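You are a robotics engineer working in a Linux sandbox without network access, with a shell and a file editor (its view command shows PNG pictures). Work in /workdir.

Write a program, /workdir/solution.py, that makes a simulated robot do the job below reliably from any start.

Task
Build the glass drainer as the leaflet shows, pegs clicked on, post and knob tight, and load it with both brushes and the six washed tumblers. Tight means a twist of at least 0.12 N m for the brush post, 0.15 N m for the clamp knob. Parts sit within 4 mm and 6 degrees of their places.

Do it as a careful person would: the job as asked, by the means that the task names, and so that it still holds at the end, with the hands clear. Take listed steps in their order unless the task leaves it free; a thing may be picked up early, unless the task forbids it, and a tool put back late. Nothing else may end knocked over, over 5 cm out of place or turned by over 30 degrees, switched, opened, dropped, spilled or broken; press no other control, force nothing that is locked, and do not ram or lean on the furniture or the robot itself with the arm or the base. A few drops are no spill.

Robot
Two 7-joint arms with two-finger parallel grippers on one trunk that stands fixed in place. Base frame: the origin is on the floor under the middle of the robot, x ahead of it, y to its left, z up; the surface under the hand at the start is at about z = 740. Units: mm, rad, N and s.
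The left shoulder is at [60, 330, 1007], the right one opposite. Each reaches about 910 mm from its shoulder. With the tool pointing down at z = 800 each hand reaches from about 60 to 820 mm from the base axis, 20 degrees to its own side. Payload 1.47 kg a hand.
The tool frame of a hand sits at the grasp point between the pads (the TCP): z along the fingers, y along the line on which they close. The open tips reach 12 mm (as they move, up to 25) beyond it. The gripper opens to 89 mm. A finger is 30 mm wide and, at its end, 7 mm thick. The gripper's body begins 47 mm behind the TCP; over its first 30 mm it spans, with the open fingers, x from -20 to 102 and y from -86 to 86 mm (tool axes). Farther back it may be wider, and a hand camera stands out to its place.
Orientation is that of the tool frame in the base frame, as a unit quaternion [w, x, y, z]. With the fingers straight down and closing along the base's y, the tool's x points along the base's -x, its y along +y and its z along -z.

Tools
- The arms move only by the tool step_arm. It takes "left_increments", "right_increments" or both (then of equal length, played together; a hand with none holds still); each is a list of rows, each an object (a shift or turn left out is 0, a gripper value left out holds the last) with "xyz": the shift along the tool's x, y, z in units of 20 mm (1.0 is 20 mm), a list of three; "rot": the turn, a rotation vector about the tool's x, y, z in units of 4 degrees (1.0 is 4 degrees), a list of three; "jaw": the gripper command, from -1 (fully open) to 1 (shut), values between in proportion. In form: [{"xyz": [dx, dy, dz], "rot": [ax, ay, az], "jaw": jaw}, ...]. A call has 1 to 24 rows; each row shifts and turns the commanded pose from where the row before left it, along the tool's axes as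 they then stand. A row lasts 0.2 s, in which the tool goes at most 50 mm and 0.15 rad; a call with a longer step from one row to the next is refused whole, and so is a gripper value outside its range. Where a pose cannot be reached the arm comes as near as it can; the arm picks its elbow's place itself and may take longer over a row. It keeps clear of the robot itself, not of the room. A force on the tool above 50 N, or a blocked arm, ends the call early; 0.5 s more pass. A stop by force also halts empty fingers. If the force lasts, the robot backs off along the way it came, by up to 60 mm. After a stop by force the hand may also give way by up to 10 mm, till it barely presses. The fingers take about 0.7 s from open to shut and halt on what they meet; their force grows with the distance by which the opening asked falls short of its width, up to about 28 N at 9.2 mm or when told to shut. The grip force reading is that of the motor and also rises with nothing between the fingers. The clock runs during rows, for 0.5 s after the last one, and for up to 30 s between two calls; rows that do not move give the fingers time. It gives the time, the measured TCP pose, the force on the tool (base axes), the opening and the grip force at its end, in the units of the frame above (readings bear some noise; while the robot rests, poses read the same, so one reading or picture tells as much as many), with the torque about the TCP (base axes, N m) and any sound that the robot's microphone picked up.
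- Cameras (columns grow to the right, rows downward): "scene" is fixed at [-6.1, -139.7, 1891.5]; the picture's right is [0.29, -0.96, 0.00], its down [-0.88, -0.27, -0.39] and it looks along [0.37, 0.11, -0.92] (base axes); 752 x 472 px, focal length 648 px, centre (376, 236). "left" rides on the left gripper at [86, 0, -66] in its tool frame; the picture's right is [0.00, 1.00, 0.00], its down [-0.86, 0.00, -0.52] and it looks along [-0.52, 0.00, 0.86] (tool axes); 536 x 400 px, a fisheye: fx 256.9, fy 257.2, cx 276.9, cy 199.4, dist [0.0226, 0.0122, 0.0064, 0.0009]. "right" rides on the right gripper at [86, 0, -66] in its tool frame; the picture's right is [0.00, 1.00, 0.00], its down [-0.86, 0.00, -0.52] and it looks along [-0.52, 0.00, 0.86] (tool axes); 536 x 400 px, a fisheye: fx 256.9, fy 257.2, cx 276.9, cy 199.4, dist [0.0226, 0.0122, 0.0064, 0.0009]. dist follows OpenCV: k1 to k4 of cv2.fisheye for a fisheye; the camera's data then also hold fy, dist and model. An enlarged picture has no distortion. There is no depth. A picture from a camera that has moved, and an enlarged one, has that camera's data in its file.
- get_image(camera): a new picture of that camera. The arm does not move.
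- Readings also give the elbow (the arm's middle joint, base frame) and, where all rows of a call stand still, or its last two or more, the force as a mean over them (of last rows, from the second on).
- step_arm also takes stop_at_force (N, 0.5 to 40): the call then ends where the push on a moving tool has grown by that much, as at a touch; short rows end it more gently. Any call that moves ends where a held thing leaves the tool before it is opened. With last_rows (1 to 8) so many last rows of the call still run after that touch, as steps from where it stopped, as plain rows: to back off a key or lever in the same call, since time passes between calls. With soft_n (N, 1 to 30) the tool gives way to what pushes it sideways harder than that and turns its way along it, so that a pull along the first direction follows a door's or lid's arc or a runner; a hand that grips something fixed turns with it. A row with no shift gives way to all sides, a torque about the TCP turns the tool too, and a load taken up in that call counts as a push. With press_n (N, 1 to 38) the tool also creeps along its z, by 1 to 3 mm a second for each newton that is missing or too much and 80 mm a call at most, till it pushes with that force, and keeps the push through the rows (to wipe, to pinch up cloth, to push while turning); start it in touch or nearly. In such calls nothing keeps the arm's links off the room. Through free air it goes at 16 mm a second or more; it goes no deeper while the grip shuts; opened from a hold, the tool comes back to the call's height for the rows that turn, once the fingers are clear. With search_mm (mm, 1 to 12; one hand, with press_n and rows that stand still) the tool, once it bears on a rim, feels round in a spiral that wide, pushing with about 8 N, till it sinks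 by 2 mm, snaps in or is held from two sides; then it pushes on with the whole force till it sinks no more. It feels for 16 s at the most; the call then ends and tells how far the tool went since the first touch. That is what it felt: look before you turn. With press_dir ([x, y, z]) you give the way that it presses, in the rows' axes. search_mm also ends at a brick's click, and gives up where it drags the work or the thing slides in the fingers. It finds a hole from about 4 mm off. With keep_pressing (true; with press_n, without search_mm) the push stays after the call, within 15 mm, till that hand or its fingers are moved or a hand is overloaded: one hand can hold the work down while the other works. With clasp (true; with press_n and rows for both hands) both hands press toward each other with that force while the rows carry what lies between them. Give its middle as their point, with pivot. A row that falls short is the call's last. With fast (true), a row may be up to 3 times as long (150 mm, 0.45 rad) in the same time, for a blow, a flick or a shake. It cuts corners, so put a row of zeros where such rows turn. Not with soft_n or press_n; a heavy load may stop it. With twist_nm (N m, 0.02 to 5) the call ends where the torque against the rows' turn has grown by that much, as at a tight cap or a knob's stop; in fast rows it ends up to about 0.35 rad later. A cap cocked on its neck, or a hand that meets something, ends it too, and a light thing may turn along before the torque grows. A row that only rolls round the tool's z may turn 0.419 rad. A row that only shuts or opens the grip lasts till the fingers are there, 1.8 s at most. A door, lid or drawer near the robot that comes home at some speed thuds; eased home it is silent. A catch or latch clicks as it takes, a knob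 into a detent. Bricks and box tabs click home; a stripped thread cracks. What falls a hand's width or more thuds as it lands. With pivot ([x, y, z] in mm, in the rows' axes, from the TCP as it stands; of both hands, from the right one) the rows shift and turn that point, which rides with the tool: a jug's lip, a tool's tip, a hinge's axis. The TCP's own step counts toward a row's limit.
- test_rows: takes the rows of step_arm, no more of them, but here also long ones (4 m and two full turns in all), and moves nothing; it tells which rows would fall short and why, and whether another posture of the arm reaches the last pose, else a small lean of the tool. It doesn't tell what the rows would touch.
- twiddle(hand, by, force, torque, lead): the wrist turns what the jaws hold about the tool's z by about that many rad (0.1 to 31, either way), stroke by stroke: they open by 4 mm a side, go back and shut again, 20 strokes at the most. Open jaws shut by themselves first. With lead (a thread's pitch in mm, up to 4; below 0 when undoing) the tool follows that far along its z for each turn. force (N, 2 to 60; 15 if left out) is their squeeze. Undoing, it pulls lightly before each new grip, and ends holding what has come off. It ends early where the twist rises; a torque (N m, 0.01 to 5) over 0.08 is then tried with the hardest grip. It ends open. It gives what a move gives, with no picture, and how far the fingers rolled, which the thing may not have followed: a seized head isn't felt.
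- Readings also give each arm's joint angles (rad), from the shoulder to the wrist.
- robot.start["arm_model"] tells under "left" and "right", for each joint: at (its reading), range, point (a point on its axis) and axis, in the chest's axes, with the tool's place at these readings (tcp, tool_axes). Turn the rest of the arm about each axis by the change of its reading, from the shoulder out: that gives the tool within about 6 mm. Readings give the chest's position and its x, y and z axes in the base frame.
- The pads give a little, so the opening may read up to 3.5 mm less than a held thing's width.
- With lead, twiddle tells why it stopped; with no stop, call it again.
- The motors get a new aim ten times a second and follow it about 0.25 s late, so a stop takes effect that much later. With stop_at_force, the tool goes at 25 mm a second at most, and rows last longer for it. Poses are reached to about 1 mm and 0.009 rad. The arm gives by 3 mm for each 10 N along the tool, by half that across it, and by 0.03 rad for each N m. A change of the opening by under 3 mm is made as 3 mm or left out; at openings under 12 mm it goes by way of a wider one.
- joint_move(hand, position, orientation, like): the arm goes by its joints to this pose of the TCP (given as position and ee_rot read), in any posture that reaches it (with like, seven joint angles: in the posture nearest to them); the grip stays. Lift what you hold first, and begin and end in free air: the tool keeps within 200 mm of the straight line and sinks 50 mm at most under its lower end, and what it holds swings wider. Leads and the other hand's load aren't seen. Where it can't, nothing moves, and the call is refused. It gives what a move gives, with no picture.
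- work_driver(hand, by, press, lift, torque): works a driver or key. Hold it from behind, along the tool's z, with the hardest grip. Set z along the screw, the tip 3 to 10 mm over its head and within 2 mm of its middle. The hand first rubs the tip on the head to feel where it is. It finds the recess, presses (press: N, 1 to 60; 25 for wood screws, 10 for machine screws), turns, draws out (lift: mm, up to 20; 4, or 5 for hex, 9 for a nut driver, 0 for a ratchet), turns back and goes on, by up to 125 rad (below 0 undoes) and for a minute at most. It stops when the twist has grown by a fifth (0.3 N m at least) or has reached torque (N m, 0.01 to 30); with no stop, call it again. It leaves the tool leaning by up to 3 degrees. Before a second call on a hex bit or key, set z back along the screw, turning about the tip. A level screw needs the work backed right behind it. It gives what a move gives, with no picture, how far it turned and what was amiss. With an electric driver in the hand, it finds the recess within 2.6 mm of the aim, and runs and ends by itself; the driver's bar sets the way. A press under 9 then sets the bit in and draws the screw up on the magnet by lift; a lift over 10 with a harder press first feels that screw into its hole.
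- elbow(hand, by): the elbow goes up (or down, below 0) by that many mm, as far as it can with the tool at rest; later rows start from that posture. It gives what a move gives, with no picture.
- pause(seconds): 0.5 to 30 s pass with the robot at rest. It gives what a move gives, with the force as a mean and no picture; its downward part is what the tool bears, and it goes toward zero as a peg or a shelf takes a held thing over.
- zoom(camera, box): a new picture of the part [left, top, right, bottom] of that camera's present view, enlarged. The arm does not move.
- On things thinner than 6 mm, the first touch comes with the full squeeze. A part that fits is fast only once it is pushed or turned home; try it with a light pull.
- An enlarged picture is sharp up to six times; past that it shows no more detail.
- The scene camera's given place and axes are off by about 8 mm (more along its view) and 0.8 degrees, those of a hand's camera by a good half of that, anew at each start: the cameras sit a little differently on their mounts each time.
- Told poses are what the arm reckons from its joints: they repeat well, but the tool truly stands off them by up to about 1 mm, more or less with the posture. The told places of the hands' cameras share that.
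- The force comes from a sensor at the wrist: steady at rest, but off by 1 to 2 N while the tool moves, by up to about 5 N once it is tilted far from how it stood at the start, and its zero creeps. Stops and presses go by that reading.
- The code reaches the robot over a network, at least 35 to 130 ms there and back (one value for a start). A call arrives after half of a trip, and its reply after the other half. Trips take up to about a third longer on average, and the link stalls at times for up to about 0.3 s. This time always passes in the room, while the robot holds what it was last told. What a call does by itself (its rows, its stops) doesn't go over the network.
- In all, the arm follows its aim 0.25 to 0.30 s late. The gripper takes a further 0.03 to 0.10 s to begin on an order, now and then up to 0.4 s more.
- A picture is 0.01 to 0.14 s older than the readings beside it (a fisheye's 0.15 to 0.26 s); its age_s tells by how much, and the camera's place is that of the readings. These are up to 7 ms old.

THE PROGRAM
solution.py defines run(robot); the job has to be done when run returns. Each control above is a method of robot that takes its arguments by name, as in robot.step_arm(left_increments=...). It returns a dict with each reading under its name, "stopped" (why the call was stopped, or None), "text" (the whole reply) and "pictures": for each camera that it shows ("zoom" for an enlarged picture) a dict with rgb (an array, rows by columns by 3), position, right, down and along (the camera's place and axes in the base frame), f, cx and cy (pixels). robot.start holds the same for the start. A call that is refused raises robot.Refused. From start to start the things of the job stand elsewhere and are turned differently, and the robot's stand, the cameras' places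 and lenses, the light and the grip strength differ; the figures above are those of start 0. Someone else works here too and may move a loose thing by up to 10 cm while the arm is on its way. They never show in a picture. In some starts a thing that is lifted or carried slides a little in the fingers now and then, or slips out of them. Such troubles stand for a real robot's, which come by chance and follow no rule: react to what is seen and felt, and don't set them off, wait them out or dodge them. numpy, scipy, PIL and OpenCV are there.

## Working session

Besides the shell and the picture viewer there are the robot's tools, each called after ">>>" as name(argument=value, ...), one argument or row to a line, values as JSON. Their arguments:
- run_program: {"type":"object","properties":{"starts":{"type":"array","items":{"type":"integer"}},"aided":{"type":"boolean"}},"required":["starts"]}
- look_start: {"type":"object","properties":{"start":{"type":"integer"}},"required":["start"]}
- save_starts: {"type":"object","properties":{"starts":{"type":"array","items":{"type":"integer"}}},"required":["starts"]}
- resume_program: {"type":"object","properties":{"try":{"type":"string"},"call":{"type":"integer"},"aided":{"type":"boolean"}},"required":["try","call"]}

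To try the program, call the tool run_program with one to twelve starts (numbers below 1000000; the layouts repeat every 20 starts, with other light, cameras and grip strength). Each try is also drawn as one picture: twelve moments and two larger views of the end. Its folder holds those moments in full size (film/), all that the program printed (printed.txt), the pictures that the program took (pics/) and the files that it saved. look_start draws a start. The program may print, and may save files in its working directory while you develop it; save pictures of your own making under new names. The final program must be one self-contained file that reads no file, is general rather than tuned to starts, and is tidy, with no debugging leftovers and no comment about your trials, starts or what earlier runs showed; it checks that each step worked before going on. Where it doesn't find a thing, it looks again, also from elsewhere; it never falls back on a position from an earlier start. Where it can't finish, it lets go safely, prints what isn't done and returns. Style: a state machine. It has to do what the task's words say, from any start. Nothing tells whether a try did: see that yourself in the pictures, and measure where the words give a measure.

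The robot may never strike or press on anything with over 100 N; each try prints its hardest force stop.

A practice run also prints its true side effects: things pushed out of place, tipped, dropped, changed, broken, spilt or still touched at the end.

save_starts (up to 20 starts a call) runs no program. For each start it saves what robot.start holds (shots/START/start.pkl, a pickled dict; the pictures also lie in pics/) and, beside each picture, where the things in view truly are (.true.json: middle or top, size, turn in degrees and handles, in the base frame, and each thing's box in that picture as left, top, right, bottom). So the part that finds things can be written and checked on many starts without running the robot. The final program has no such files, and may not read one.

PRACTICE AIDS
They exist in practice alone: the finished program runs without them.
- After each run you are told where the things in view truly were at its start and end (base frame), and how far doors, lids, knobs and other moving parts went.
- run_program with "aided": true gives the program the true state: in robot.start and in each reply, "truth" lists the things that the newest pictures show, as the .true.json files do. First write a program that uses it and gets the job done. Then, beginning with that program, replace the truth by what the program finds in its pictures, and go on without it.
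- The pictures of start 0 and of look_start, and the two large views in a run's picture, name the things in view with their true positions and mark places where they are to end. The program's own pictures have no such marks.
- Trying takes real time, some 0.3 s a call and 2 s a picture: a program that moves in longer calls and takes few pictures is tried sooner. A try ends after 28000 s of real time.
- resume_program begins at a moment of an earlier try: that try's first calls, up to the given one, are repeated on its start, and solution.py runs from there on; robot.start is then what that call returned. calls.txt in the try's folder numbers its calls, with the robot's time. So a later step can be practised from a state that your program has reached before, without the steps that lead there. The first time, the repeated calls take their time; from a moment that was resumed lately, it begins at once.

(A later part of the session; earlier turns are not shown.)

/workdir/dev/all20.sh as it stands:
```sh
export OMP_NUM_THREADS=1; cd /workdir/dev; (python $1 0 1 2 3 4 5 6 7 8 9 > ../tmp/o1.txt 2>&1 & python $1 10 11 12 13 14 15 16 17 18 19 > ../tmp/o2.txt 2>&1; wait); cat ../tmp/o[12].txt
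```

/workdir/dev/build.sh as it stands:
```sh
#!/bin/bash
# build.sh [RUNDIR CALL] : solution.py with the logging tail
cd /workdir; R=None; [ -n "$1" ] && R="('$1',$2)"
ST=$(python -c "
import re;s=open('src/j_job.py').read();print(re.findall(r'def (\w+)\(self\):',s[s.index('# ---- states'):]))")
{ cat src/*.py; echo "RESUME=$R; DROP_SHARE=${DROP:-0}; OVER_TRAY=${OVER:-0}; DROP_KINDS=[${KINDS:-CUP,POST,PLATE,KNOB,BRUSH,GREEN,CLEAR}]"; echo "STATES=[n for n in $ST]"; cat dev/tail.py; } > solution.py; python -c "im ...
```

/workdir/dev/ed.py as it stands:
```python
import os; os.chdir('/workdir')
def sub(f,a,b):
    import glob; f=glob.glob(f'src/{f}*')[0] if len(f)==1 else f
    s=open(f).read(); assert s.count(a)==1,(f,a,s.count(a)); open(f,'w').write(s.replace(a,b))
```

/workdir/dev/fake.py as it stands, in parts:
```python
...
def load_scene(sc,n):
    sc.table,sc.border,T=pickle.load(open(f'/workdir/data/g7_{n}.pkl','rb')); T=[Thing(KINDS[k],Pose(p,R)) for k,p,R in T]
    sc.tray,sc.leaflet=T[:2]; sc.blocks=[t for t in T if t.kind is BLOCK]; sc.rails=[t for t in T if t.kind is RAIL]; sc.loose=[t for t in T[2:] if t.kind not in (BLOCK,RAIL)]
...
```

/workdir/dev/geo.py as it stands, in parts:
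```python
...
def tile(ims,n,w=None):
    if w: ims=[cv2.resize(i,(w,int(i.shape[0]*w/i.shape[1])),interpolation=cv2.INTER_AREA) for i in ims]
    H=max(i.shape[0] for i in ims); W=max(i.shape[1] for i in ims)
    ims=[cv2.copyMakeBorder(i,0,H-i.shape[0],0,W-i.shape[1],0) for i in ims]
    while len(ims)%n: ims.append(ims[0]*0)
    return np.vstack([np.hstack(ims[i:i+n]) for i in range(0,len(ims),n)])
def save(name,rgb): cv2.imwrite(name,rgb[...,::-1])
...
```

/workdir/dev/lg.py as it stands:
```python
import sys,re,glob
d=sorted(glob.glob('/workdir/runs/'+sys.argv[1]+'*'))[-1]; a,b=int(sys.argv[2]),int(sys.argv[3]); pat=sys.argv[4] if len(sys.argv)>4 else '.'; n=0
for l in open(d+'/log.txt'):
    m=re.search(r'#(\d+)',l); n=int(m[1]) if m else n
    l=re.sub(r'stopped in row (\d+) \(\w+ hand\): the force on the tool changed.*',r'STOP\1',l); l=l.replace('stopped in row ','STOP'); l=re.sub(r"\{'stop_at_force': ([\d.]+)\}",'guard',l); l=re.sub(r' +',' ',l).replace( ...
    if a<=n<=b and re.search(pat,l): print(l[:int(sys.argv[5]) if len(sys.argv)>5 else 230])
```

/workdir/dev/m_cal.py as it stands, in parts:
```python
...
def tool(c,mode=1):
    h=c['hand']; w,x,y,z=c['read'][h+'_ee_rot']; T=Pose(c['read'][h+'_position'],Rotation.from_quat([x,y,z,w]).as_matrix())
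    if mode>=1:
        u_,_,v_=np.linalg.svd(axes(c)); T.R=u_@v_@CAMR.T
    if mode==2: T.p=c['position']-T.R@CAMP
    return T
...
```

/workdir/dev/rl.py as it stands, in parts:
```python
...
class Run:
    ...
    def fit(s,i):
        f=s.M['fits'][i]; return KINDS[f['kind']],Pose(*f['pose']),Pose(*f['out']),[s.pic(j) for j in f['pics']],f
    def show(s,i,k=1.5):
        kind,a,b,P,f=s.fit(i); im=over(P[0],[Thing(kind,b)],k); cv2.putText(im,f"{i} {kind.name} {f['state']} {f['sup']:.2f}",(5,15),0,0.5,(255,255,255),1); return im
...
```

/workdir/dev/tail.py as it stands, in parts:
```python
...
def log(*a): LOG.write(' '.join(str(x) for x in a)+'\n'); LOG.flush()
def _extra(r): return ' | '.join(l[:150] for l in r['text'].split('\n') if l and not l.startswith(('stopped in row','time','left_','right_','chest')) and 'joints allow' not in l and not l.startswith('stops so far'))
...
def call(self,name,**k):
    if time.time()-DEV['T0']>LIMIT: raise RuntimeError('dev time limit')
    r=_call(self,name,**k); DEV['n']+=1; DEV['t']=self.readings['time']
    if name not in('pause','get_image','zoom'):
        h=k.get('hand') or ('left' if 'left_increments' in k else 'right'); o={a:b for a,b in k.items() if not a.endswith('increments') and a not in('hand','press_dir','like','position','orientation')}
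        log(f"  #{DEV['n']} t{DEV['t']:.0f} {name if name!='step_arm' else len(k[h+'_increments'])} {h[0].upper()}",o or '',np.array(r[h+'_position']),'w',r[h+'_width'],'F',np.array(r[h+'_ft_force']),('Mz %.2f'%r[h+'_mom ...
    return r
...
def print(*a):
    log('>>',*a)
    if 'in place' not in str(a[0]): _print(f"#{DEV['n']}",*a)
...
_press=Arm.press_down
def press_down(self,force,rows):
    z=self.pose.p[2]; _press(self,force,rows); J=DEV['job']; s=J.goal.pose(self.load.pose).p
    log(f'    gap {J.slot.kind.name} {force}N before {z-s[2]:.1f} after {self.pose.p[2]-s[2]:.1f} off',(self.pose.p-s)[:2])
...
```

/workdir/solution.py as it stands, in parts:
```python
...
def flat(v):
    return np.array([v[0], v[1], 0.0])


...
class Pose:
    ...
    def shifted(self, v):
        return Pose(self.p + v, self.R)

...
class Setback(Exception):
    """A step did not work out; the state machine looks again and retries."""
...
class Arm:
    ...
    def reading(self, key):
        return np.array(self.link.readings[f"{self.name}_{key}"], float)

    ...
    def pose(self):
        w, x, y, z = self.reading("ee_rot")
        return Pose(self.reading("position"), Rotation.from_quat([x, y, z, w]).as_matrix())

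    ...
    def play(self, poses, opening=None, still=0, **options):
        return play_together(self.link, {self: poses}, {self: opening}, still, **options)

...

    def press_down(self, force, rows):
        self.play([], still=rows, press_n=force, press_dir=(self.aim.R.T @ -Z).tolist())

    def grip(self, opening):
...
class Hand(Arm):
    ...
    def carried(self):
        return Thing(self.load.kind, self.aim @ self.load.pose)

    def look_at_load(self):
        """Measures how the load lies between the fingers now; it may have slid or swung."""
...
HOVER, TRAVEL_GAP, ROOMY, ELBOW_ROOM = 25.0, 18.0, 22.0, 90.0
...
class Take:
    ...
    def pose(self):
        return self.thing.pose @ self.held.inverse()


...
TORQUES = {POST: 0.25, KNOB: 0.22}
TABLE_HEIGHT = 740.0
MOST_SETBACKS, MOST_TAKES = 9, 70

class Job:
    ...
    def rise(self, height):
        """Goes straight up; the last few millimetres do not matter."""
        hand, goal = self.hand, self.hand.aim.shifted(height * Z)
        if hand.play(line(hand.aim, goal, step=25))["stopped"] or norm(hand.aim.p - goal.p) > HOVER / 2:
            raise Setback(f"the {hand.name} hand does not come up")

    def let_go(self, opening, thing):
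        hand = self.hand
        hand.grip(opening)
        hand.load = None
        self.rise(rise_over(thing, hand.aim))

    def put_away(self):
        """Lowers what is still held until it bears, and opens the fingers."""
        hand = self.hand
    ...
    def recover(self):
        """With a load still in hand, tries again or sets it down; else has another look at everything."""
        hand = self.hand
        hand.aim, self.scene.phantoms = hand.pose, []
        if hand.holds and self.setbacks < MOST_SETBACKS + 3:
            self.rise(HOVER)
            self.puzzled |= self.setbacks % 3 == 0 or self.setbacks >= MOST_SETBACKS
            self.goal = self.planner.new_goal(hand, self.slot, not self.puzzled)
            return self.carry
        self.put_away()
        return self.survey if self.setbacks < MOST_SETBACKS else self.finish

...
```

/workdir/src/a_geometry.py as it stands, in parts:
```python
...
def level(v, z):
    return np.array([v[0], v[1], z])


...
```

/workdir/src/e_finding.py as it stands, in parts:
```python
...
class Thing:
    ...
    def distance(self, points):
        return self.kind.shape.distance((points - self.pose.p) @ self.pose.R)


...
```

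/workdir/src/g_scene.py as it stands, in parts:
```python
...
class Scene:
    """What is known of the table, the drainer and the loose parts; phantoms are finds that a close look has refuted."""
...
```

```bash
cd /workdir; time bash dev/all20.sh fake.py 2>&1 | cut -c1-260; cd dev; python - <<'E'
from fake import *
for n in range(20):
    sc=Scene(740); load_scene(sc,n); d=sorted((round(float(sc.tray.distance(level(t.middle,sc.table)))),t.kind.name) for t in sc.loose); print(n,d[0],end='; ')
E
```

```text
0 t23 rows2014 pegR78^ pegR pegL78^ pegL pegR78^ pegR pegR78^ pegR pegR78^ pegR pegL105_ pegL78^ pegL cupR cupR posR plaR knoR bruL bruR-15 greL greL greL cleL cleL cleL (106, 'pegL105_ take')
1 t19 rows1871 pegR85^ pegR pegR78^ pegR pegR78^ pegR pegR78^ pegR pegR78^ pegR pegL-105_ pegL85^ pegL cupR cupR-15 posR plaR knoR bruR bruR-15 greL greL greL cleL cleL cleL15 (81, 'plaR0 take')
2 t26 rows2196 pegR78^ pegR pegR78^ pegR pegR85^ pegR pegR-105_ pegR85^ pegR pegR-105_ pegR78^ pegR pegR120_ pegR78^ pegR cupR cupR posR plaL-36 knoR bruR bruL greL greL greL cleL cleL cleL (101, 'pegR78^ take')
3 t23 rows1825 pegR85^ pegL pegR78^ pegR pegR85^ pegR pegR78^ pegR pegR78^ pegR pegR120_ pegR85^ pegR cupR cupR posR plaR24 knoR bruR bruR greL greL greL15 cleL cleL cleL15 (96, 'pegR78^ take')
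4 t25 rows1882 pegL85^ pegL pegR78^ pegR pegR78^ pegR pegR-105_ pegR78^ pegR pegL105_ pegL78^ pegL pegR120_ pegR78^ pegR cupR cupR posR plaR12 knoR bruR-15 bruR greL greL greL cleL cleL cleL15 (90, 'plaR12 take')
5 t30 rows1945 pegR85^ pegL pegR78^ pegR pegR85^ pegR pegR-105_ pegR78^ pegR pegR-105_ pegR78^ pegR pegR120_ pegR78^ pegR cupR cupR15 posR plaR knoR bruR bruR greL greL greL15 cleL cleL cleL15 (123, 'pegR85^ take')
6 t24 rows2119 pegR78^ pegR pegR78^ pegR pegR78^ pegR pegR78^ pegR pegL-120_ pegL78^ pegL pegL120_ pegL85^ pegL cupL cupR posR plaR knoL bruL bruR-15 greR greL greL cleL cleL cleL-15 (110, 'pegL120_ take')
7 t25 rows1765 pegR78^ pegR12 pegR78^ pegR pegR78^ pegR pegR85^ pegR pegR120_ pegR78^ pegR pegR105_ pegR78^ pegR cupR cupR posR plaR knoR bruR bruR greL greL greL cleL cleL cleL15 (133, 'pegR85^ take')
8 t23 rows2042 pegL78^ pegL pegR85^ pegR12 pegR85^ pegR pegL78^ pegL pegR-105_ pegR78^ pegR pegR95_ pegR85^ pegR cupL15 cupR posR plaL knoL bruR bruR greL greL greL15 cleL cleL cleL15 (82, 'pegL78^ take')
9 t24 rows2045 pegL78^ pegL pegR78^ pegR pegR78^ pegR pegR-120_ pegR78^ pegR pegR-105_ pegR78^ pegR pegR120_ pegR78^ pegR cupR cupR-15 posR plaL-24 knoR bruR bruR greL greL greL cleL cleL cleL15 (96, 'pegR78^ take')
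10 t19 rows1960 pegR78^ pegL pegR85^ pegR pegR85^ pegR pegR78^ pegR pegR78^ pegR pegL120_ pegL78^ pegL cupR cupR posR plaL36 knoL bruR bruR greL greL greL cleL cleL cleL15 (98, 'pegR78^ take')
11 t22 rows1948 pegR78^ pegL pegR78^ pegL pegR78^ pegR pegR78^ pegL pegR-105_ pegR78^ pegR pegR105_ pegR85^ pegR cupL cupR posR plaL-24 knoL bruR bruR greL greL greL cleL cleL cleL (108, 'pegR78^ take')
12 t22 rows2018 pegR78^ pegR pegR85^ pegR pegR85^ pegR pegR85^ pegR pegR120_ pegR78^ pegR pegR-120_ pegR78^ pegR cupR cupR posR plaR knoL bruL bruR greL greL greL cleL cleL cleL (115, 'pegR85^ take')
13 t21 rows1873 pegR78^ pegR pegR78^ pegR pegR78^ pegR pegR78^ pegR pegR78^ pegR pegR105_ pegR85^ pegR cupR cupR posR plaL-24 knoR bruR bruR greL greL greL15 cleL cleL cleL15 (97, 'pegR105_ take')
14 t28 rows2016 pegR78^ pegR pegR85^ pegR pegR85^ pegR pegR85^ pegR pegR-120_ pegR78^ pegR pegR120_ pegR78^ pegR cupL cupL posR plaR12 knoR bruR bruL greL greL greL cleL cleL cleL (113, 'pegR85^ take')
15 t44 rows2308 pegR85^ pegR pegR78^ pegR pegR-120_ pegR78^ pegR pegR-105_ pegR78^(tw1.7) pegR pegR105_ pegR85^ pegR pegR154_ pegR85^ pegR12 cupR15 cupR30 posR^ posL plaL knoL bruL15 bruR15 greL15 greL greL cleL30 cleL15 cleL (126, 'pegR154_ take')
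16 t26 rows2014 pegR85^ pegR pegR85^ pegR pegR78^ pegR pegR78^ pegR pegR78^ pegR pegR-120_ pegR78^ pegR cupR(tw1.3) cupR posR greL^ greL^ plaR knoR bruR bruR-15 greL greL greL cleL cleL cleL15 (111, 'pegR85^ take')
17 t29 rows2082 pegR78^ pegR pegR78^ pegR pegR-105_ pegR78^ pegR pegR105_ pegR78^ pegR pegR-120_ pegR78^ pegR pegL105_ pegL85^ pegL cupR cupL posR plaR knoR bruR bruR-15 greL greL greL cleL cleL cleL15 (121, 'pegL105_ take')
18 t32 rows2138 pegR85^ pegR pegR78^ pegR pegR105_ pegR85^ pegR pegR105_ pegR78^ pegR pegR-120_ pegR78^(tw2.3) pegL pegL105_ pegL85^ pegL cupL-15 cupL-15 posL plaL-36 knoL bruL bruR greL greL greL cleL cleL cleL (84, 'pegR105_ take')
19 t37 rows2111 pegR85^ pegL pegR85^ pegL pegR85^ pegR12 pegR78^ pegL pegR-105_ pegR78^ pegL pegR135_ pegR78^ pegR cupR cupL15 posR plaL knoL bruR bruR15 greL greL greL cleL cleL cleL15 (93, 'pegR78^ take')
0 (50, 'peg'); 1 (53, 'peg'); 2 (45, 'brush'); 3 (39, 'cup'); 4 (53, 'peg'); 5 (63, 'green tumbler'); 6 (62, 'green tumbler'); 7 (65, 'peg'); 8 (53, 'cup'); 9 (60, 'peg'); 10 (43, 'brush'); 11 (52, 'knob'); 12 (47, 'knob'); 13 (55, 'brush'); 14 (59, 'peg'); 15 (54, 'peg'); 16 (31, 'brush'); 17 (55, 'peg'); 18 (54, 'green tumbler'); 19 (47, 'knob'); 
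real	4m41.307s
user	8m30.537s
sys	0m0.249s
```

```bash
cd /workdir; bash dev/build.sh; tail -c 300 solution.py; grep -n "^RESUME\|^EXPERIMENT" solution.py
```

```text
ef survey(): del J.survey; return (EXPERIMENT(J) if EXPERIMENT else J.choose)
            if _=='choose': J.survey=survey
        J.run()
    except Exception: log(traceback.format_exc()); raise
    finally: _dump(); _print('calls',DEV['n'],'sim',round(DEV['t']),'real',round(time.time()-DEV['T0']))
2079:RESUME=None; DROP_SHARE=0; OVER_TRAY=0; DROP_KINDS=[CUP,POST,PLATE,KNOB,BRUSH,GREEN,CLEAR]
2139:EXPERIMENT=None; MOST_SETBACKS=5; LIMIT=4200
```

>>> run_program(
  starts=[60,44,45,47],
)

```text
start 60: the program ran to its end; ended at 1369 s after 612 calls; force stops 0; side effects: none; picture: runs/039_start60/film.png
truly, at the start (base frame, mm): 
truly, at the end (base frame, mm): drainer base middle [488.0, -17.0, 751.0], turned -94.0 degrees; washed tumbler middle [538.0, 105.0, 793.0], turned -92.0 degrees; washed tumbler middle [533.0, 24.0, 793.0], turned -120.0 degrees; washed tumbler middle [528.0, -59.0, 793.0], turned 11.0 degrees; washed tumbler middle [452.0, 111.0, 793.0], turned -46.0 degrees; washed tumbler middle [443.0, -52.0, 793.0], turned 41.0 degrees; washed tumbler middle [447.0, 30.0, 793.0], turned -90.0 degrees; brush arm middle [481.0, -141.0, 861.0], turned -93.0 degrees; drip cup middle [426.0, -137.0, 763.0], turned 172.0 degrees; glass brush middle [428.0, -139.0, 842.0], turned -56.0 degrees; drip cup middle [534.0, -145.0, 763.0], turned -48.0 degrees; glass brush middle [535.0, -144.0, 842.0], turned 146.0 degrees; draining peg middle [442.0, -53.0, 781.0], turned 18.0 degrees; brush post middle [480.0, -142.0, 814.0], turned -65.0 degrees; clamp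 knob middle [480.0, -142.0, 875.0], turned 75.0 degrees
#353 post tightened to 0.28 N m
#441 knob tightened to 0.25 N m
#446 the plate's holes are 0.4 mm off their places
#612 done
calls 612 sim 1368 real 2544

start 44: the program ran to its end; ended at 1490 s after 699 calls; force stops 0; side effects: none; picture: runs/039_start44/film.png
truly, at the start (base frame, mm): 
truly, at the end (base frame, mm): drainer base middle [496.0, -15.0, 751.0], turned -88.0 degrees; washed tumbler middle [539.0, -53.0, 793.0], turned -28.0 degrees; washed tumbler middle [537.0, 31.0, 793.0], turned -109.0 degrees; washed tumbler middle [535.0, 111.0, 793.0], turned -72.0 degrees; washed tumbler middle [454.0, -54.0, 793.0], turned -131.0 degrees; washed tumbler middle [451.0, 28.0, 793.0], turned -85.0 degrees; washed tumbler middle [448.0, 109.0, 793.0], turned -42.0 degrees; brush arm middle [499.0, -139.0, 861.0], turned -88.0 degrees; drip cup middle [446.0, -140.0, 763.0], turned -91.0 degrees; glass brush middle [554.0, -136.0, 842.0], turned 111.0 degrees; drip cup middle [554.0, -137.0, 763.0], turned 84.0 degrees; glass brush middle [445.0, -141.0, 842.0], turned 140.0 degrees; draining peg middle [454.0, -55.0, 781.0], turned 172.0 degrees; brush post middle [500.0, -140.0, 814.0], turned -74.0 degrees; clamp knob middle [500.0, -140.0, 875.0], turned 72.0 degrees
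#73 looking for the peg again
#451 post tightened to 0.27 N m
#538 knob tightened to 0.23 N m
#543 the plate's holes are 0.9 mm off their places
#699 done
calls 699 sim 1490 real 2776

start 45: the program ran to its end; ended at 1285 s after 605 calls; force stops 0; side effects: none; picture: runs/039_start45/film.png
truly, at the start (base frame, mm): 
truly, at the end (base frame, mm): drainer base middle [600.0, -66.0, 751.0], turned -84.0 degrees; washed tumbler middle [647.0, -99.0, 793.0], turned -144.0 degrees; washed tumbler middle [638.0, -19.0, 793.0], turned -96.0 degrees; washed tumbler middle [629.0, 64.0, 793.0], turned -69.0 degrees; washed tumbler middle [561.0, -109.0, 793.0], turned -70.0 degrees; washed tumbler middle [553.0, -28.0, 793.0], turned -83.0 degrees; washed tumbler middle [542.0, 54.0, 793.0], turned -23.0 degrees; brush arm middle [614.0, -189.0, 861.0], turned -84.0 degrees; drip cup middle [668.0, -184.0, 763.0], turned -127.0 degrees; glass brush middle [666.0, -183.0, 842.0], turned 120.0 degrees; drip cup middle [560.0, -195.0, 763.0], turned -60.0 degrees; glass brush middle [562.0, -196.0, 842.0], turned -137.0 degrees; draining peg middle [562.0, -109.0, 782.0], turned 87.0 degrees; brush post middle [614.0, -190.0, 814.0], turned -45.0 degrees; clamp knob middle [614.0, -190.0, 875.0], turned 28.0 degrees; parts block middle [499.0, -405.0, 760.0], turned -85.0 degrees
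#239 the peg has slid in the fingers
#358 post tightened to 0.25 N m
#445 knob tightened to 0.22 N m
#450 the plate's holes are 1.0 mm off their places
#605 done
calls 605 sim 1284 real 2355

start 47: the program ran to its end; ended at 1275 s after 602 calls; force stops 0; side effects: none; picture: runs/039_start47/film.png
truly, at the start (base frame, mm): 
truly, at the end (base frame, mm): drainer base middle [553.0, -6.0, 751.0], turned -91.0 degrees; washed tumbler middle [594.0, -46.0, 793.0], turned 9.0 degrees; washed tumbler middle [597.0, 36.0, 793.0], turned -150.0 degrees; washed tumbler middle [598.0, 118.0, 793.0], turned -56.0 degrees; washed tumbler middle [511.0, 38.0, 793.0], turned -98.0 degrees; washed tumbler middle [508.0, -44.0, 793.0], turned -96.0 degrees; washed tumbler middle [511.0, 120.0, 793.0], turned -91.0 degrees; brush arm middle [551.0, -131.0, 861.0], turned -91.0 degrees; drip cup middle [606.0, -131.0, 763.0], turned -136.0 degrees; glass brush middle [497.0, -129.0, 842.0], turned -49.0 degrees; drip cup middle [498.0, -129.0, 763.0], turned -128.0 degrees; glass brush middle [605.0, -131.0, 842.0], turned 179.0 degrees; draining peg middle [510.0, -44.0, 782.0], turned 169.0 degrees; brush post middle [551.0, -131.0, 814.0], turned -64.0 degrees; clamp knob middle [551.0, -131.0, 875.0], turned -11.0 degrees
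#71 setback in click: the peg did not click
#189 the peg has slid in the fingers
#348 post tightened to 0.28 N m
#441 knob tightened to 0.23 N m
#446 the plate's holes are 0.6 mm off their places
#602 done
calls 602 sim 1274 real 2311
```

```bash
cd /workdir; python dev/lg.py 039_start47 60 86 "" 200 | cut -c1-190; grep -h "gap peg" runs/039*/log.txt | awk '{printf "%s:%s>%s ", $3,$5,$7}'
```

```text
 #60 t138 19 R [596.4 120.2 833.4] w 14.1 F [-0.1 0.4 0.]
 fit 3 peg pic15 e3 sup 1.00 tool-d [-0.3 -0.3 -0.3] mid [-0.3 -0.2 -0.3] rot [0.2 0.1 0.] at [598.6 122.3 789.2]
== insert #62 t140 real186 peg
 fit 4 tray pic16 e3 sup 1.00 tool-d [-0.1 -0. -0.1] mid [-0.1 -0. -0.1] rot [-0. 0. 0.1] at [555.2 -2.6 740.1]
 #64 t141 4 R [597.5 119.3 822.2] w 14.1 F [-0.2 0.5 0.2]
 #65 t143 8 R guard [597.8 119.5 805.] w 14.1 F [-0.1 0.7 0.8] STOP6
 #66 t144 4 R {'press_n': 5} [598. 119.3 803.8] w 14.1 F [-1.8 -0.6 4.5]
 gap peg 5N before 9.8 after 8.6 off [0.2 -0.5]
== click #66 t144 real192 peg
 #67 t146 7 R {'press_n': 18} [599. 120.6 799.6] w 14.1 F [-5.3 -4.5 17.3]
 gap peg 18N before 8.6 after 4.4 off [1.2 0.8]
 #68 t148 7 R {'press_n': 24} [599.9 121.7 798.4] w 14.1 F [-7.9 -6.4 23.2]
 gap peg 24N before 4.4 after 3.2 off [2.1 1.9]
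 #69 t150 7 R {'press_n': 30} [600.8 122.4 793.8] w 14.1 F [-10.2 -8. 29.3]
 gap peg 30N before 3.2 after -1.4 off [3. 2.6]
 fit 5 peg pic17 e3 sup 1.00 tool-d [-4.6 -0.1 -5.7] mid [-0.8 -0. -4.6] rot [0.1 -8. 0.] at [599.4 121.1 753.8]
!! setback the peg did not click
>> setback in click: the peg did not click
== recover #71 t152 real202 peg
 #72 t154 4 R [598.1 121.5 793.3] w 14.1 F [1.9 3.5 -1.9]
== carry #72 t154 real205 peg
 #73 t156 11 R [594. 119.5 804.3] w 14.1 F [-0.2 0.5 0.5]
 fit 6 peg pic18 e3 sup 1.00 tool-d [0.8 0. -0.6] mid [0.4 0. -0.7] rot [0. 0.9 -0.] at [597. 119. 765.4]
== insert #75 t158 real215 peg
 fit 7 tray pic19 e3 sup 1.00 tool-d [-0.6 2.8 -0.2] mid [-0.6 2.8 -0.2] rot [-0.1 -0. 0.2] at [554.5 -5.3 740.1]
 #77 t160 4 R [597.3 119.3 816.8] w 14.1 F [0.1 0.3 0.4]
 #78 t161 8 R guard [597. 119.3 800.6] w 14.1 F [0.4 0.7 0.4] STOP7
 #79 t163 4 R {'press_n': 5} [597.1 119.4 800.7] w 14.1 F [-1.9 -1.1 4.8]
 gap peg 5N before 10.8 after 10.9 off [0.2 0.4]
== click #79 t163 real222 peg
 #80 t165 7 R {'press_n': 18} [597.4 119.6 800.5] w 14.1 F [-8. -6.4 17.8]
 gap peg 18N before 10.9 after 10.7 off [0.5 0.6]
 #81 t167 7 R {'press_n': 24} [597.7 119.4 800.1] w 14.1 F [-10.1 -8.2 24.]
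 gap peg 24N before 10.7 after 10.3 off [0.8 0.4]
 #82 t169 7 R {'press_n': 30} [597. 119.6 798.6] w 14.1 F [-14.7 -11.1 29.5]
 gap peg 30N before 10.3 after 8.8 off [0.1 0.6]
 fit 8 peg pic20 e3 sup 0.86 tool-d [-0. 0.1 0.] mid [-3.5 0.1 -0.9] rot [-0.1 7.2 -0.] at [598.8 119.1 752.4]
== release #84 t170 real235 peg
 #85 t172 1 R [596.1 119.7 790.5] w 27.5 F [-0.2 0.4 0.9]
 #86 t173 5 R [597.2 119.3 847.3] w 27.5 F [-0.1 0.3 0.4]
== choose #86 t173 real238 peg
 plan right pitch 78 [615.4 -425.7 761.] -> [622.1 -381.3 747.9] table
== approach #86 t173 real239 peg
5N:9.6>7.3 18N:7.3>0.2 5N:10.0>8.2 18N:8.2>0.6 5N:10.5>8.9 18N:8.9>1.0 5N:9.0>8.1 18N:8.1>0.0 5N:9.3>7.7 18N:7.7>0.5 5N:9.7>8.2 18N:8.2>0.7 5N:9.5>7.7 18N:7.7>0.3 5N:9.3>8.1 18N:8.1>0.0 5N:9.1>8.3 18N:8.3>0.4 5N:9.1>8.1 18N:8.1>0.4 5N:9.6>7.8 18N:7.8>1.0 5N:9.9>7.7 18N:7.7>0.6 5N:9.8>8.6 18N:8.6>4.4 24N:4.4>3.2 30N:3.2>-1.4 5N:10.8>10.9 18N:10.9>10.7 24N:10.7>10.3 30N:10.3>8.8 5N:10.0>8.6 18N:8.6>1.0 5N:9.9>8.5 18N:8.5>1.0 5N:7.6>7.7 18N:7.7>1.5 5N:9.6>8.2 18N:8.2>1.4 5N:10.1>8.7 18N:8.7>1.3 5N:9.6>8.9 18N:8.9>1.1 5N:9.5>8.7 18N:8.7>0.9 5N:10.0>8.9 18N:8.9>1.0 5N:7.2>6.6 18N:6.6>0.7 5N:9.9>8.4 18N:8.4>1.0 5N:9.0>8.2 18N:8.2>0.9 
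```

```bash
cd /workdir/runs/039_start47; ls; sed -n '66,73p' calls.txt | cut -c1-400; cd ../../dev; python - <<'E'
from rl import *
R=Run('039_start47'); ims=[]
for i in (3,5,6,8):
    ims.append(R.show(i,0.9)); print(R.fit(i)[3][0].tool.p)
save('/workdir/tmp/a.png',tile(ims,2))
E
```

```text
calls.txt
film
film.png
log.txt
meta.pkl
pics
printed.txt
snaps
solution.py
start.pkl
66 144.5 s step_arm
67 146.5 s step_arm
68 148.5 s step_arm
69 150.5 s step_arm
70 151.8 s pause
71 151.9 s zoom
72 153.5 s step_arm
73 156.5 s step_arm
[596.5 119.9 833.5]
[600.8 122.4 793.6]
[594.1 119.6 804.4]
[595.8 119.4 791.4]
```

View /workdir/tmp/a.png

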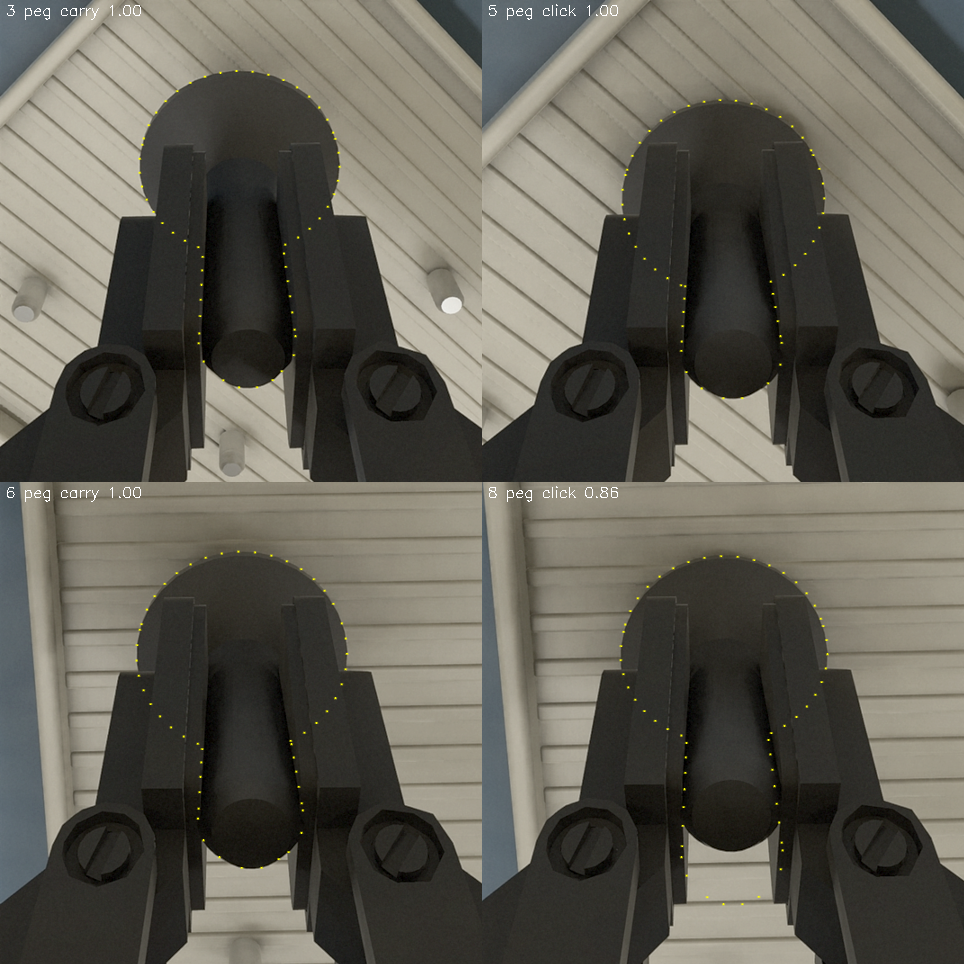

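```bash
cd /workdir; for f in runs/039*/log.txt runs/02[789]*/log.txt; do echo $f; awk '/plan/{p=$2" "$4} /press_n.: (18|24|30)/{match($0,/\} \[[^]]*\]/); pos=substr($0,RSTART+2,RLENGTH-2); match($0,/F \[[^]]*\]/); print "   ",p,pos,substr($0,RSTART,RLENGTH), ($0~/snap/?"snap":"")}' $f; done | tr -s ' ' | head -60
```

```text
runs/039_start44/log.txt
 left 0 [535. 112.8 794.6] F [-8.9 5.5 18.8] snap
 right 0 [538.2 30.5 793.3] F [-6.6 -6.2 17. ] snap
 right 0 [541.5 -51.1 793.8] F [-7.7 -5.6 17.4] snap
 right 0 [449.5 109.3 793.9] F [-4.4 -5.4 12.4] snap
 left 0 [452.4 27.5 793.6] F [-7.2 5.8 17.2] snap
 right 0 [455.8 -54.3 793.9] F [-7.2 -5. 17.5] snap
runs/039_start45/log.txt
 left 0 [629.8 64.7 793.9] F [-8. 4.1 15.5] snap
 right 0 [637.3 -15.5 793.9] F [-6.3 -3.1 15.1] snap
 right 0 [646.7 -97.1 793.6] F [-9.5 -3.1 16.4] snap
 right 0 [544.6 55.7 793.8] F [-8.4 -6.9 17. ] snap
 right 0 [553.9 -24.9 794.1] F [-8.6 -5.3 17.4] snap
 right 0 [ 562.8 -106.5 794.2] F [-6.4 -3.5 16. ] snap
runs/039_start47/log.txt
 right 12 [599. 120.6 799.6] F [-5.3 -4.5 17.3] 
 right 12 [599.9 121.7 798.4] F [-7.9 -6.4 23.2] 
 right 12 [600.8 122.4 793.8] F [-10.2 -8. 29.3] 
 right 12 [597.4 119.6 800.5] F [-8. -6.4 17.8] 
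 right 12 [597.7 119.4 800.1] F [-10.1 -8.2 24. ] 
 right 12 [597. 119.6 798.6] F [-14.7 -11.1 29.5] 
 right 0 [597.7 37.1 793.8] F [-7.5 -5.5 15.4] snap
 right 0 [596.9 -44.7 793.3] F [-8.6 -4.8 18.1] snap
 right 0 [513.1 120. 794.1] F [-6.5 -6.1 16.9] snap
 right 0 [512.4 38.7 794.6] F [-3.8 -5.5 13.7] snap
 right 0 [511.8 -43.3 794.7] F [-5.8 -4.8 16. ] snap
runs/039_start60/log.txt
 right 0 [537.9 106.1 793. ] F [-5.3 -6.5 15.2] snap
 right 0 [533.3 22.8 792.4] F [-4.7 -6.5 17.7] snap
 right 0 [528.9 -57.7 793. ] F [-6.2 -5.7 17. ] snap
 right 0 [452.6 110.4 793.6] F [-5.4 -8.3 16.5] snap
 right 0 [448. 28.7 793.3] F [-7. -6.7 18.5] snap
 left 0 [444. -54.5 793.5] F [-8.2 4.2 17.6] snap
runs/027_start43/log.txt
 left 0 [643.6 74.5 794.3] F [-8.6 4.1 16.3] snap
 right 0 [643.4 -6.3 794.2] F [-8.9 -3.7 15.7] snap
 right 0 [643.5 -88.9 794.1] F [-9.3 -2.9 16.7] snap
 right 0 [557.6 75.4 793.8] F [-9.3 -5.8 17.6] snap
 right 0 [558.4 -6.5 793.9] F [-6.7 -3.7 16.6] snap
 right 0 [557.3 -88.6 793.6] F [-6.9 -3.5 16. ] snap
runs/027_start46/log.txt
 right 0 [ 435.6 -188.3 793.1] F [-8. -2.9 17.9] snap
 right 0 [ 419.8 -107.8 792.7] F [-6.8 -5.2 19.1] snap
 right 0 [404.7 -27.2 793.8] F [-6.7 -5.7 19.5] snap
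 right 0 [ 519.6 -172.4 793.3] F [-6.9 -4.1 18.2] snap
 left 0 [505. -92.2 793.5] F [-4.6 4.1 13.8] snap
 left 0 [489.6 -11.5 793.6] F [-4.3 4. 11.8] snap
runs/027_start58/log.txt
 right 0 [488. -34.4 793.9] F [-7.9 -6.5 19. ] snap
 right 0 [463.4 45. 794.1] F [-5.3 -5.1 17.4] snap
 right 0 [440.1 122.9 793.5] F [-4.9 -8.4 16.9] snap
 right 0 [569.7 -9.6 793.1] F [-6.7 -7.4 18.2] snap
 left 0 [547.6 68. 793.5] F [-4.1 4. 15.4] snap
 left 0 [523.8 146.8 793.4] F [-4.7 1.2 13. ] snap
```

```bash
cd /workdir/dev; python - <<'E'
from ed import sub
sub('b','''    def press_down(self, force, rows):
        self.play([], still=rows, press_n=force, press_dir=(self.aim.R.T @ -Z).tolist())
''','''    def press_down(self, force, rows, aside=0 * Z):
        self.play([self.aim.shifted(aside)], still=rows - 1, press_n=force, press_dir=(self.aim.R.T @ -Z).tolist())
''')
sub('j','''        hand = self.hand
        for force in (18, 24, 30):
            if not self.link.snaps:
                hand.press_down(force, 7)
        if not self.link.snaps and not (hand.look_at_load() and hand.carried.pose.p[2] < self.goal.part.p[2] + 2.5):
            raise Setback("the peg did not click")
''','''        """Presses ever harder; the arm bends outward under the push, so it gives way to the force from the side."""
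        hand = self.hand
        for force in (10, 16, 20, 25, 30):
            if not self.link.snaps:
                hand.press_down(force, 6, SIDE_GIVE * flat(hand.reading("ft_force")))
        home = self.link.snaps or hand.look_at_load() and hand.carried.pose.p[2] < self.goal.part.p[2] + 1.5
        if not (home or self.link.snaps):
            raise Setback("the peg did not click")
''')
sub('j','''TABLE_HEIGHT = 740.0
''','''TABLE_HEIGHT, SIDE_GIVE = 740.0, 0.2
''')
sub('j','''            self.rise(HOVER)
            self.puzzled |=''','''            self.rise(HOVER)
            hand.aim = hand.pose
            self.puzzled |=''')
sub('dev/tail.py','''def press_down(self,force,rows):
    z=self.pose.p[2]; _press(self,force,rows);''','''def press_down(self,force,*a):
    z=self.pose.p[2]; _press(self,force,*a);''')
sub('dev/tail.py',"    if name not in('pause','get_image','zoom'):","    if name=='pause' and 'heard' in r['text']: log('  pause:',_extra(r))\n    if name not in('pause','get_image','zoom'):")
E
cd ..; grep "== choose" runs/039_start47/log.txt | head -3; bash dev/build.sh 039_start47 54; echo "LIMIT=330" >> solution.py
```

```text
== choose #39 t75 real129 
== choose #52 t120 real166 peg
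== choose #86 t173 real238 peg
```

```bash
cd /workdir; cat dev/build.sh; cat dev/tail.py; wc -l src/*.py; ls runs | tail -20
```

```text
#!/bin/bash
# build.sh [RUNDIR CALL] : solution.py with the logging tail
cd /workdir; R=None; [ -n "$1" ] && R="('$1',$2)"
ST=$(python -c "
import re;s=open('src/j_job.py').read();print(re.findall(r'def (\w+)\(self\):',s[s.index('# ---- states'):]))")
{ cat src/*.py; echo "RESUME=$R; DROP_SHARE=${DROP:-0}; OVER_TRAY=${OVER:-0}; DROP_KINDS=[${KINDS:-CUP,POST,PLATE,KNOB,BRUSH,GREEN,CLEAR}]"; echo "STATES=[n for n in $ST]"; cat dev/tail.py; } > solution.py; python -c "import ast;ast.parse(open('/workdir/solution.py').read())"


# ======================= development logging =======================
import pickle, time, sys, os, traceback
np.set_printoptions(precision=1, suppress=True, linewidth=200)
LOG=open('log.txt','w'); META={'snaps':[],'fits':[],'states':[]}; DEV={'n':0,'t':0,'state':'','job':None,'T0':time.time()}
def log(*a): LOG.write(' '.join(str(x) for x in a)+'\n'); LOG.flush()
def _extra(r): return ' | '.join(l[:150] for l in r['text'].split('\n') if l and not l.startswith(('stopped in row','time','left_','right_','chest')) and 'joints allow' not in l and not l.startswith('stops so far'))
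_call=Link.call
def call(self,name,**k):
    if time.time()-DEV['T0']>LIMIT: raise RuntimeError('dev time limit')
    r=_call(self,name,**k); DEV['n']+=1; DEV['t']=self.readings['time']
    if name=='pause' and 'heard' in r['text']: log('  pause:',_extra(r))
    if name not in('pause','get_image','zoom'):
        h=k.get('hand') or ('left' if 'left_increments' in k else 'right'); o={a:b for a,b in k.items() if not a.endswith('increments') and a not in('hand','press_dir','like','position','orientation')}
        log(f"  #{DEV['n']} t{DEV['t']:.0f} {name if name!='step_arm' else len(k[h+'_increments'])} {h[0].upper()}",o or '',np.array(r[h+'_position']),'w',r[h+'_width'],'F',np.array(r[h+'_ft_force']),('Mz %.2f'%r[h+'_moment'][2]) if DEV['state']=='tighten' else '',(r['stopped'] or '')[:17],_extra(r))
    return r
Link.call=call
_snap=Hand.snap
def snap(self,box=None):
    p=_snap(self,box); p.id=len(META['snaps']); os.makedirs('snaps',exist_ok=True)
    META['snaps'].append(dict(n=DEV['n'],hand=self.name,tool=(p.tool.p,p.tool.R),opening=p.opening,focal=p.focal,centre=p.centre,bend=p.bend,state=DEV['state']))
    cv2.imwrite(f'snaps/{p.id}.png',p.raw[...,::-1]); return p
Hand.snap=snap
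_pinit=Picture.__init__
def pinit(self,data,*a): _pinit(self,data,*a); self.raw=np.asarray(data['rgb'],np.uint8); self.id=-1
Picture.__init__=pinit
_fit_pose=fit_pose
def fit_pose(kind,pose,pictures,error=8.0,freedom=ON_TOP,frame=None,riders=()):
    q,s=_fit_pose(kind,pose,pictures,error,freedom,frame,riders)
    if sys._getframe(1).f_code.co_name not in('candidates_in','<listcomp>','posts_in','trawl','find_leaflet'):
        R=pictures[0].tool.R; c=kind.shape.length/2*Z
        log(f'    fit {len(META["fits"])} {kind.name} pic{pictures[0].id} e{error} sup {s:.2f} tool-d',R.T@(q.p-pose.p),'mid',R.T@(q(c)-pose(c)),'rot',R.T@turn_vector(q.R@pose.R.T)/DEG,'at',q.p)
        META['fits'].append(dict(kind=kind.name,pics=[p.id for p in pictures],pose=(pose.p,pose.R),out=(q.p,q.R),sup=s,error=error,freedom=freedom,frame=frame and (frame.p,frame.R),state=DEV['state']))
    return q,s
def _dump():
    J=DEV['job']; META['eyes']={h.name:(h.eye.told.p,h.eye.told.R,h.eye.mount.p,h.eye.mount.R,h.eye.table) for h in J.hands}
    pickle.dump(META,open('meta.pkl','wb'))
def _scene(J):
    sc=J.scene; P=lambda q:(q.p,q.R)
    return dict(table=sc.table,border=sc.border,things=[(t.kind.name,*P(t.pose)) for t in sc.things if t.kind in(TRAY,LEAFLET,BLOCK,RAIL)]+[(t.kind.name,*P(t.pose)) for t in sc.loose],filled=[s.filled for s in sc.slots],fast=[s.fast for s in sc.slots],places=[P(s.place) for s in sc.slots],
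        eyes={h.name:(*P(h.eye.told),*P(h.eye.mount),h.eye.table) for h in J.hands})
def _wrap(name):
    f=getattr(Job,name)
    def g(self):
        DEV['state']=name; DEV['job']=self; h=self.hand
        log(f"== {name} #{DEV['n']} t{DEV['t']:.0f} real{time.time()-DEV['T0']:.0f}",self.slot.kind.name if self.slot else '')
        if name in('choose','survey','scour','finish'): META['states'].append((DEV['n'],name,_scene(self))); _dump()
        try: r=f(self)
        except Setback as e: log('!! setback',e); raise
        if name=='choose' and self.slot: log('   plan',self.hand.name,f'pitch {self.take.grip.pitch/DEG:.0f}',self.take.thing.pose.p,'->',self.goal.part.p,'slot' if self.goal.slot else 'table')
        if name in('survey','scour'): log('   found',' '.join(f'{t.kind.name[:3]}{"" if t.upright else "_"}({t.pose.p[0]:.0f},{t.pose.p[1]:.0f},{t.pose.p[2]:.0f}):{t.score:.2f}/{t.support:.2f}' for t in self.scene.loose+self.scene.blocks))
        return r
    g.__name__=name; setattr(Job,name,g)
for _n in STATES: _wrap(_n)
_print=print
def print(*a):
    log('>>',*a)
    if 'in place' not in str(a[0]): _print(f"#{DEV['n']}",*a)
EXPERIMENT=None; MOST_SETBACKS=5; LIMIT=4200
_press=Arm.press_down
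def press_down(self,force,*a):
    z=self.pose.p[2]; _press(self,force,*a); J=DEV['job']; s=J.goal.pose(self.load.pose).p
    log(f'    gap {J.slot.kind.name} {force}N before {z-s[2]:.1f} after {self.pose.p[2]-s[2]:.1f} off',(self.pose.p-s)[:2])
Arm.press_down=press_down
_go=Arm.go; DROPS=[]
def go(self,poses,opening=None):
    if DEV['state']=='carry' and self.load and self.load.kind in DROPS and len(poses)>8 and DEV['job'].goal.slot:
        DROPS.remove(self.load.kind); ks=[k for k in range(2,len(poses)-1) if not OVER_TRAY or DEV['job'].scene.tray.kind.shape.covers(DEV['job'].scene.tray.pose.inverse()(poses[k+1].p))] or [3]; k=int(DEV['rng'].choice(ks)); _go(self,poses[:k]); self.play(poses[k:k+3],self.load_width+10)
        print('TEST DROP',self.load.kind.name,'at',poses[k].p.round()); raise Setback('test drop')
    _go(self,poses,opening)
Arm.go=go
def run(robot):
    DEV['rng']=np.random.default_rng(int(abs(robot.start.get('left_position',[1])[0])*10)+int(time.time())%1000); DROPS[:]=[k for k in DROP_KINDS if DEV['rng'].random()<DROP_SHARE]
    if RESUME:
        S0=pickle.load(open(f'/workdir/runs/{RESUME[0]}/start.pkl','rb')); now=dict(robot.start)
        if 'left_position' not in now: now=robot.pause(seconds=0.5)
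        robot.start.clear(); robot.start.update(S0)
    pickle.dump(dict(robot.start),open('start.pkl','wb'))
    J=Job(robot); DEV['job']=J
    try:
        if RESUME:
            J.link.readings=now
            for h in J.hands: h.aim=h.pose
            n,_,S=[s for s in pickle.load(open(f'/workdir/runs/{RESUME[0]}/meta.pkl','rb'))['states'] if s[0]<=RESUME[1]][-1]
            K={k.name:k for k in (TRAY,LEAFLET,BLOCK,RAIL,PEG,CUP,POST,PLATE,KNOB,BRUSH,GREEN,CLEAR)}; sc=J.scene; T=[Thing(K[k],Pose(p,R)) for k,p,R in S['things']]
            sc.table,sc.border=S['table'],S['border']; sc.tray,sc.leaflet=T[:2]; sc.blocks=[t for t in T if t.kind is BLOCK]; sc.rails=[t for t in T if t.kind is RAIL]; sc.loose=[t for t in T[2:] if t.kind not in (BLOCK,RAIL)]
            for s,f in zip(sc.slots,S['filled']): s.filled=f
            for s,f in zip(sc.slots,S.get('fast',[s.filled and s.kind in(PEG,POST,KNOB) for s in sc.slots])): s.fast=f
            for s,q in zip(sc.slots,S.get('places',[])): s.place=Pose(*q)
            for h in J.hands: e=S['eyes'][h.name]; h.eye.told,h.eye.mount,h.eye.table=Pose(*e[:2]),Pose(*e[2:4]),e[4]
            J.hand=max(J.hands,key=lambda h:norm(h.pose.p-h.home.p)); DEV['n']=RESUME[1]
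            def survey(): del J.survey; return (EXPERIMENT(J) if EXPERIMENT else J.choose)
            if _=='choose': J.survey=survey
        J.run()
    except Exception: log(traceback.format_exc()); raise
    finally: _dump(); _print('calls',DEV['n'],'sim',round(DEV['t']),'real',round(time.time()-DEV['T0']))
   100 src/a_geometry.py
   216 src/b_motion.py
   297 src/c_vision.py
   241 src/d_parts.py
   172 src/e_finding.py
    40 src/f_calibration.py
   247 src/g_scene.py
   409 src/h_hand.py
   359 src/j_job.py
  2081 total
026_start55
026_start56
027_start43
027_start46
027_start58
028_start58
029_start58
030_start42
031_start42
032_start42
033_start42
034_start42
035_start42
036_start42
037_start42
038_start42
039_start44
039_start45
039_start47
039_start60
```

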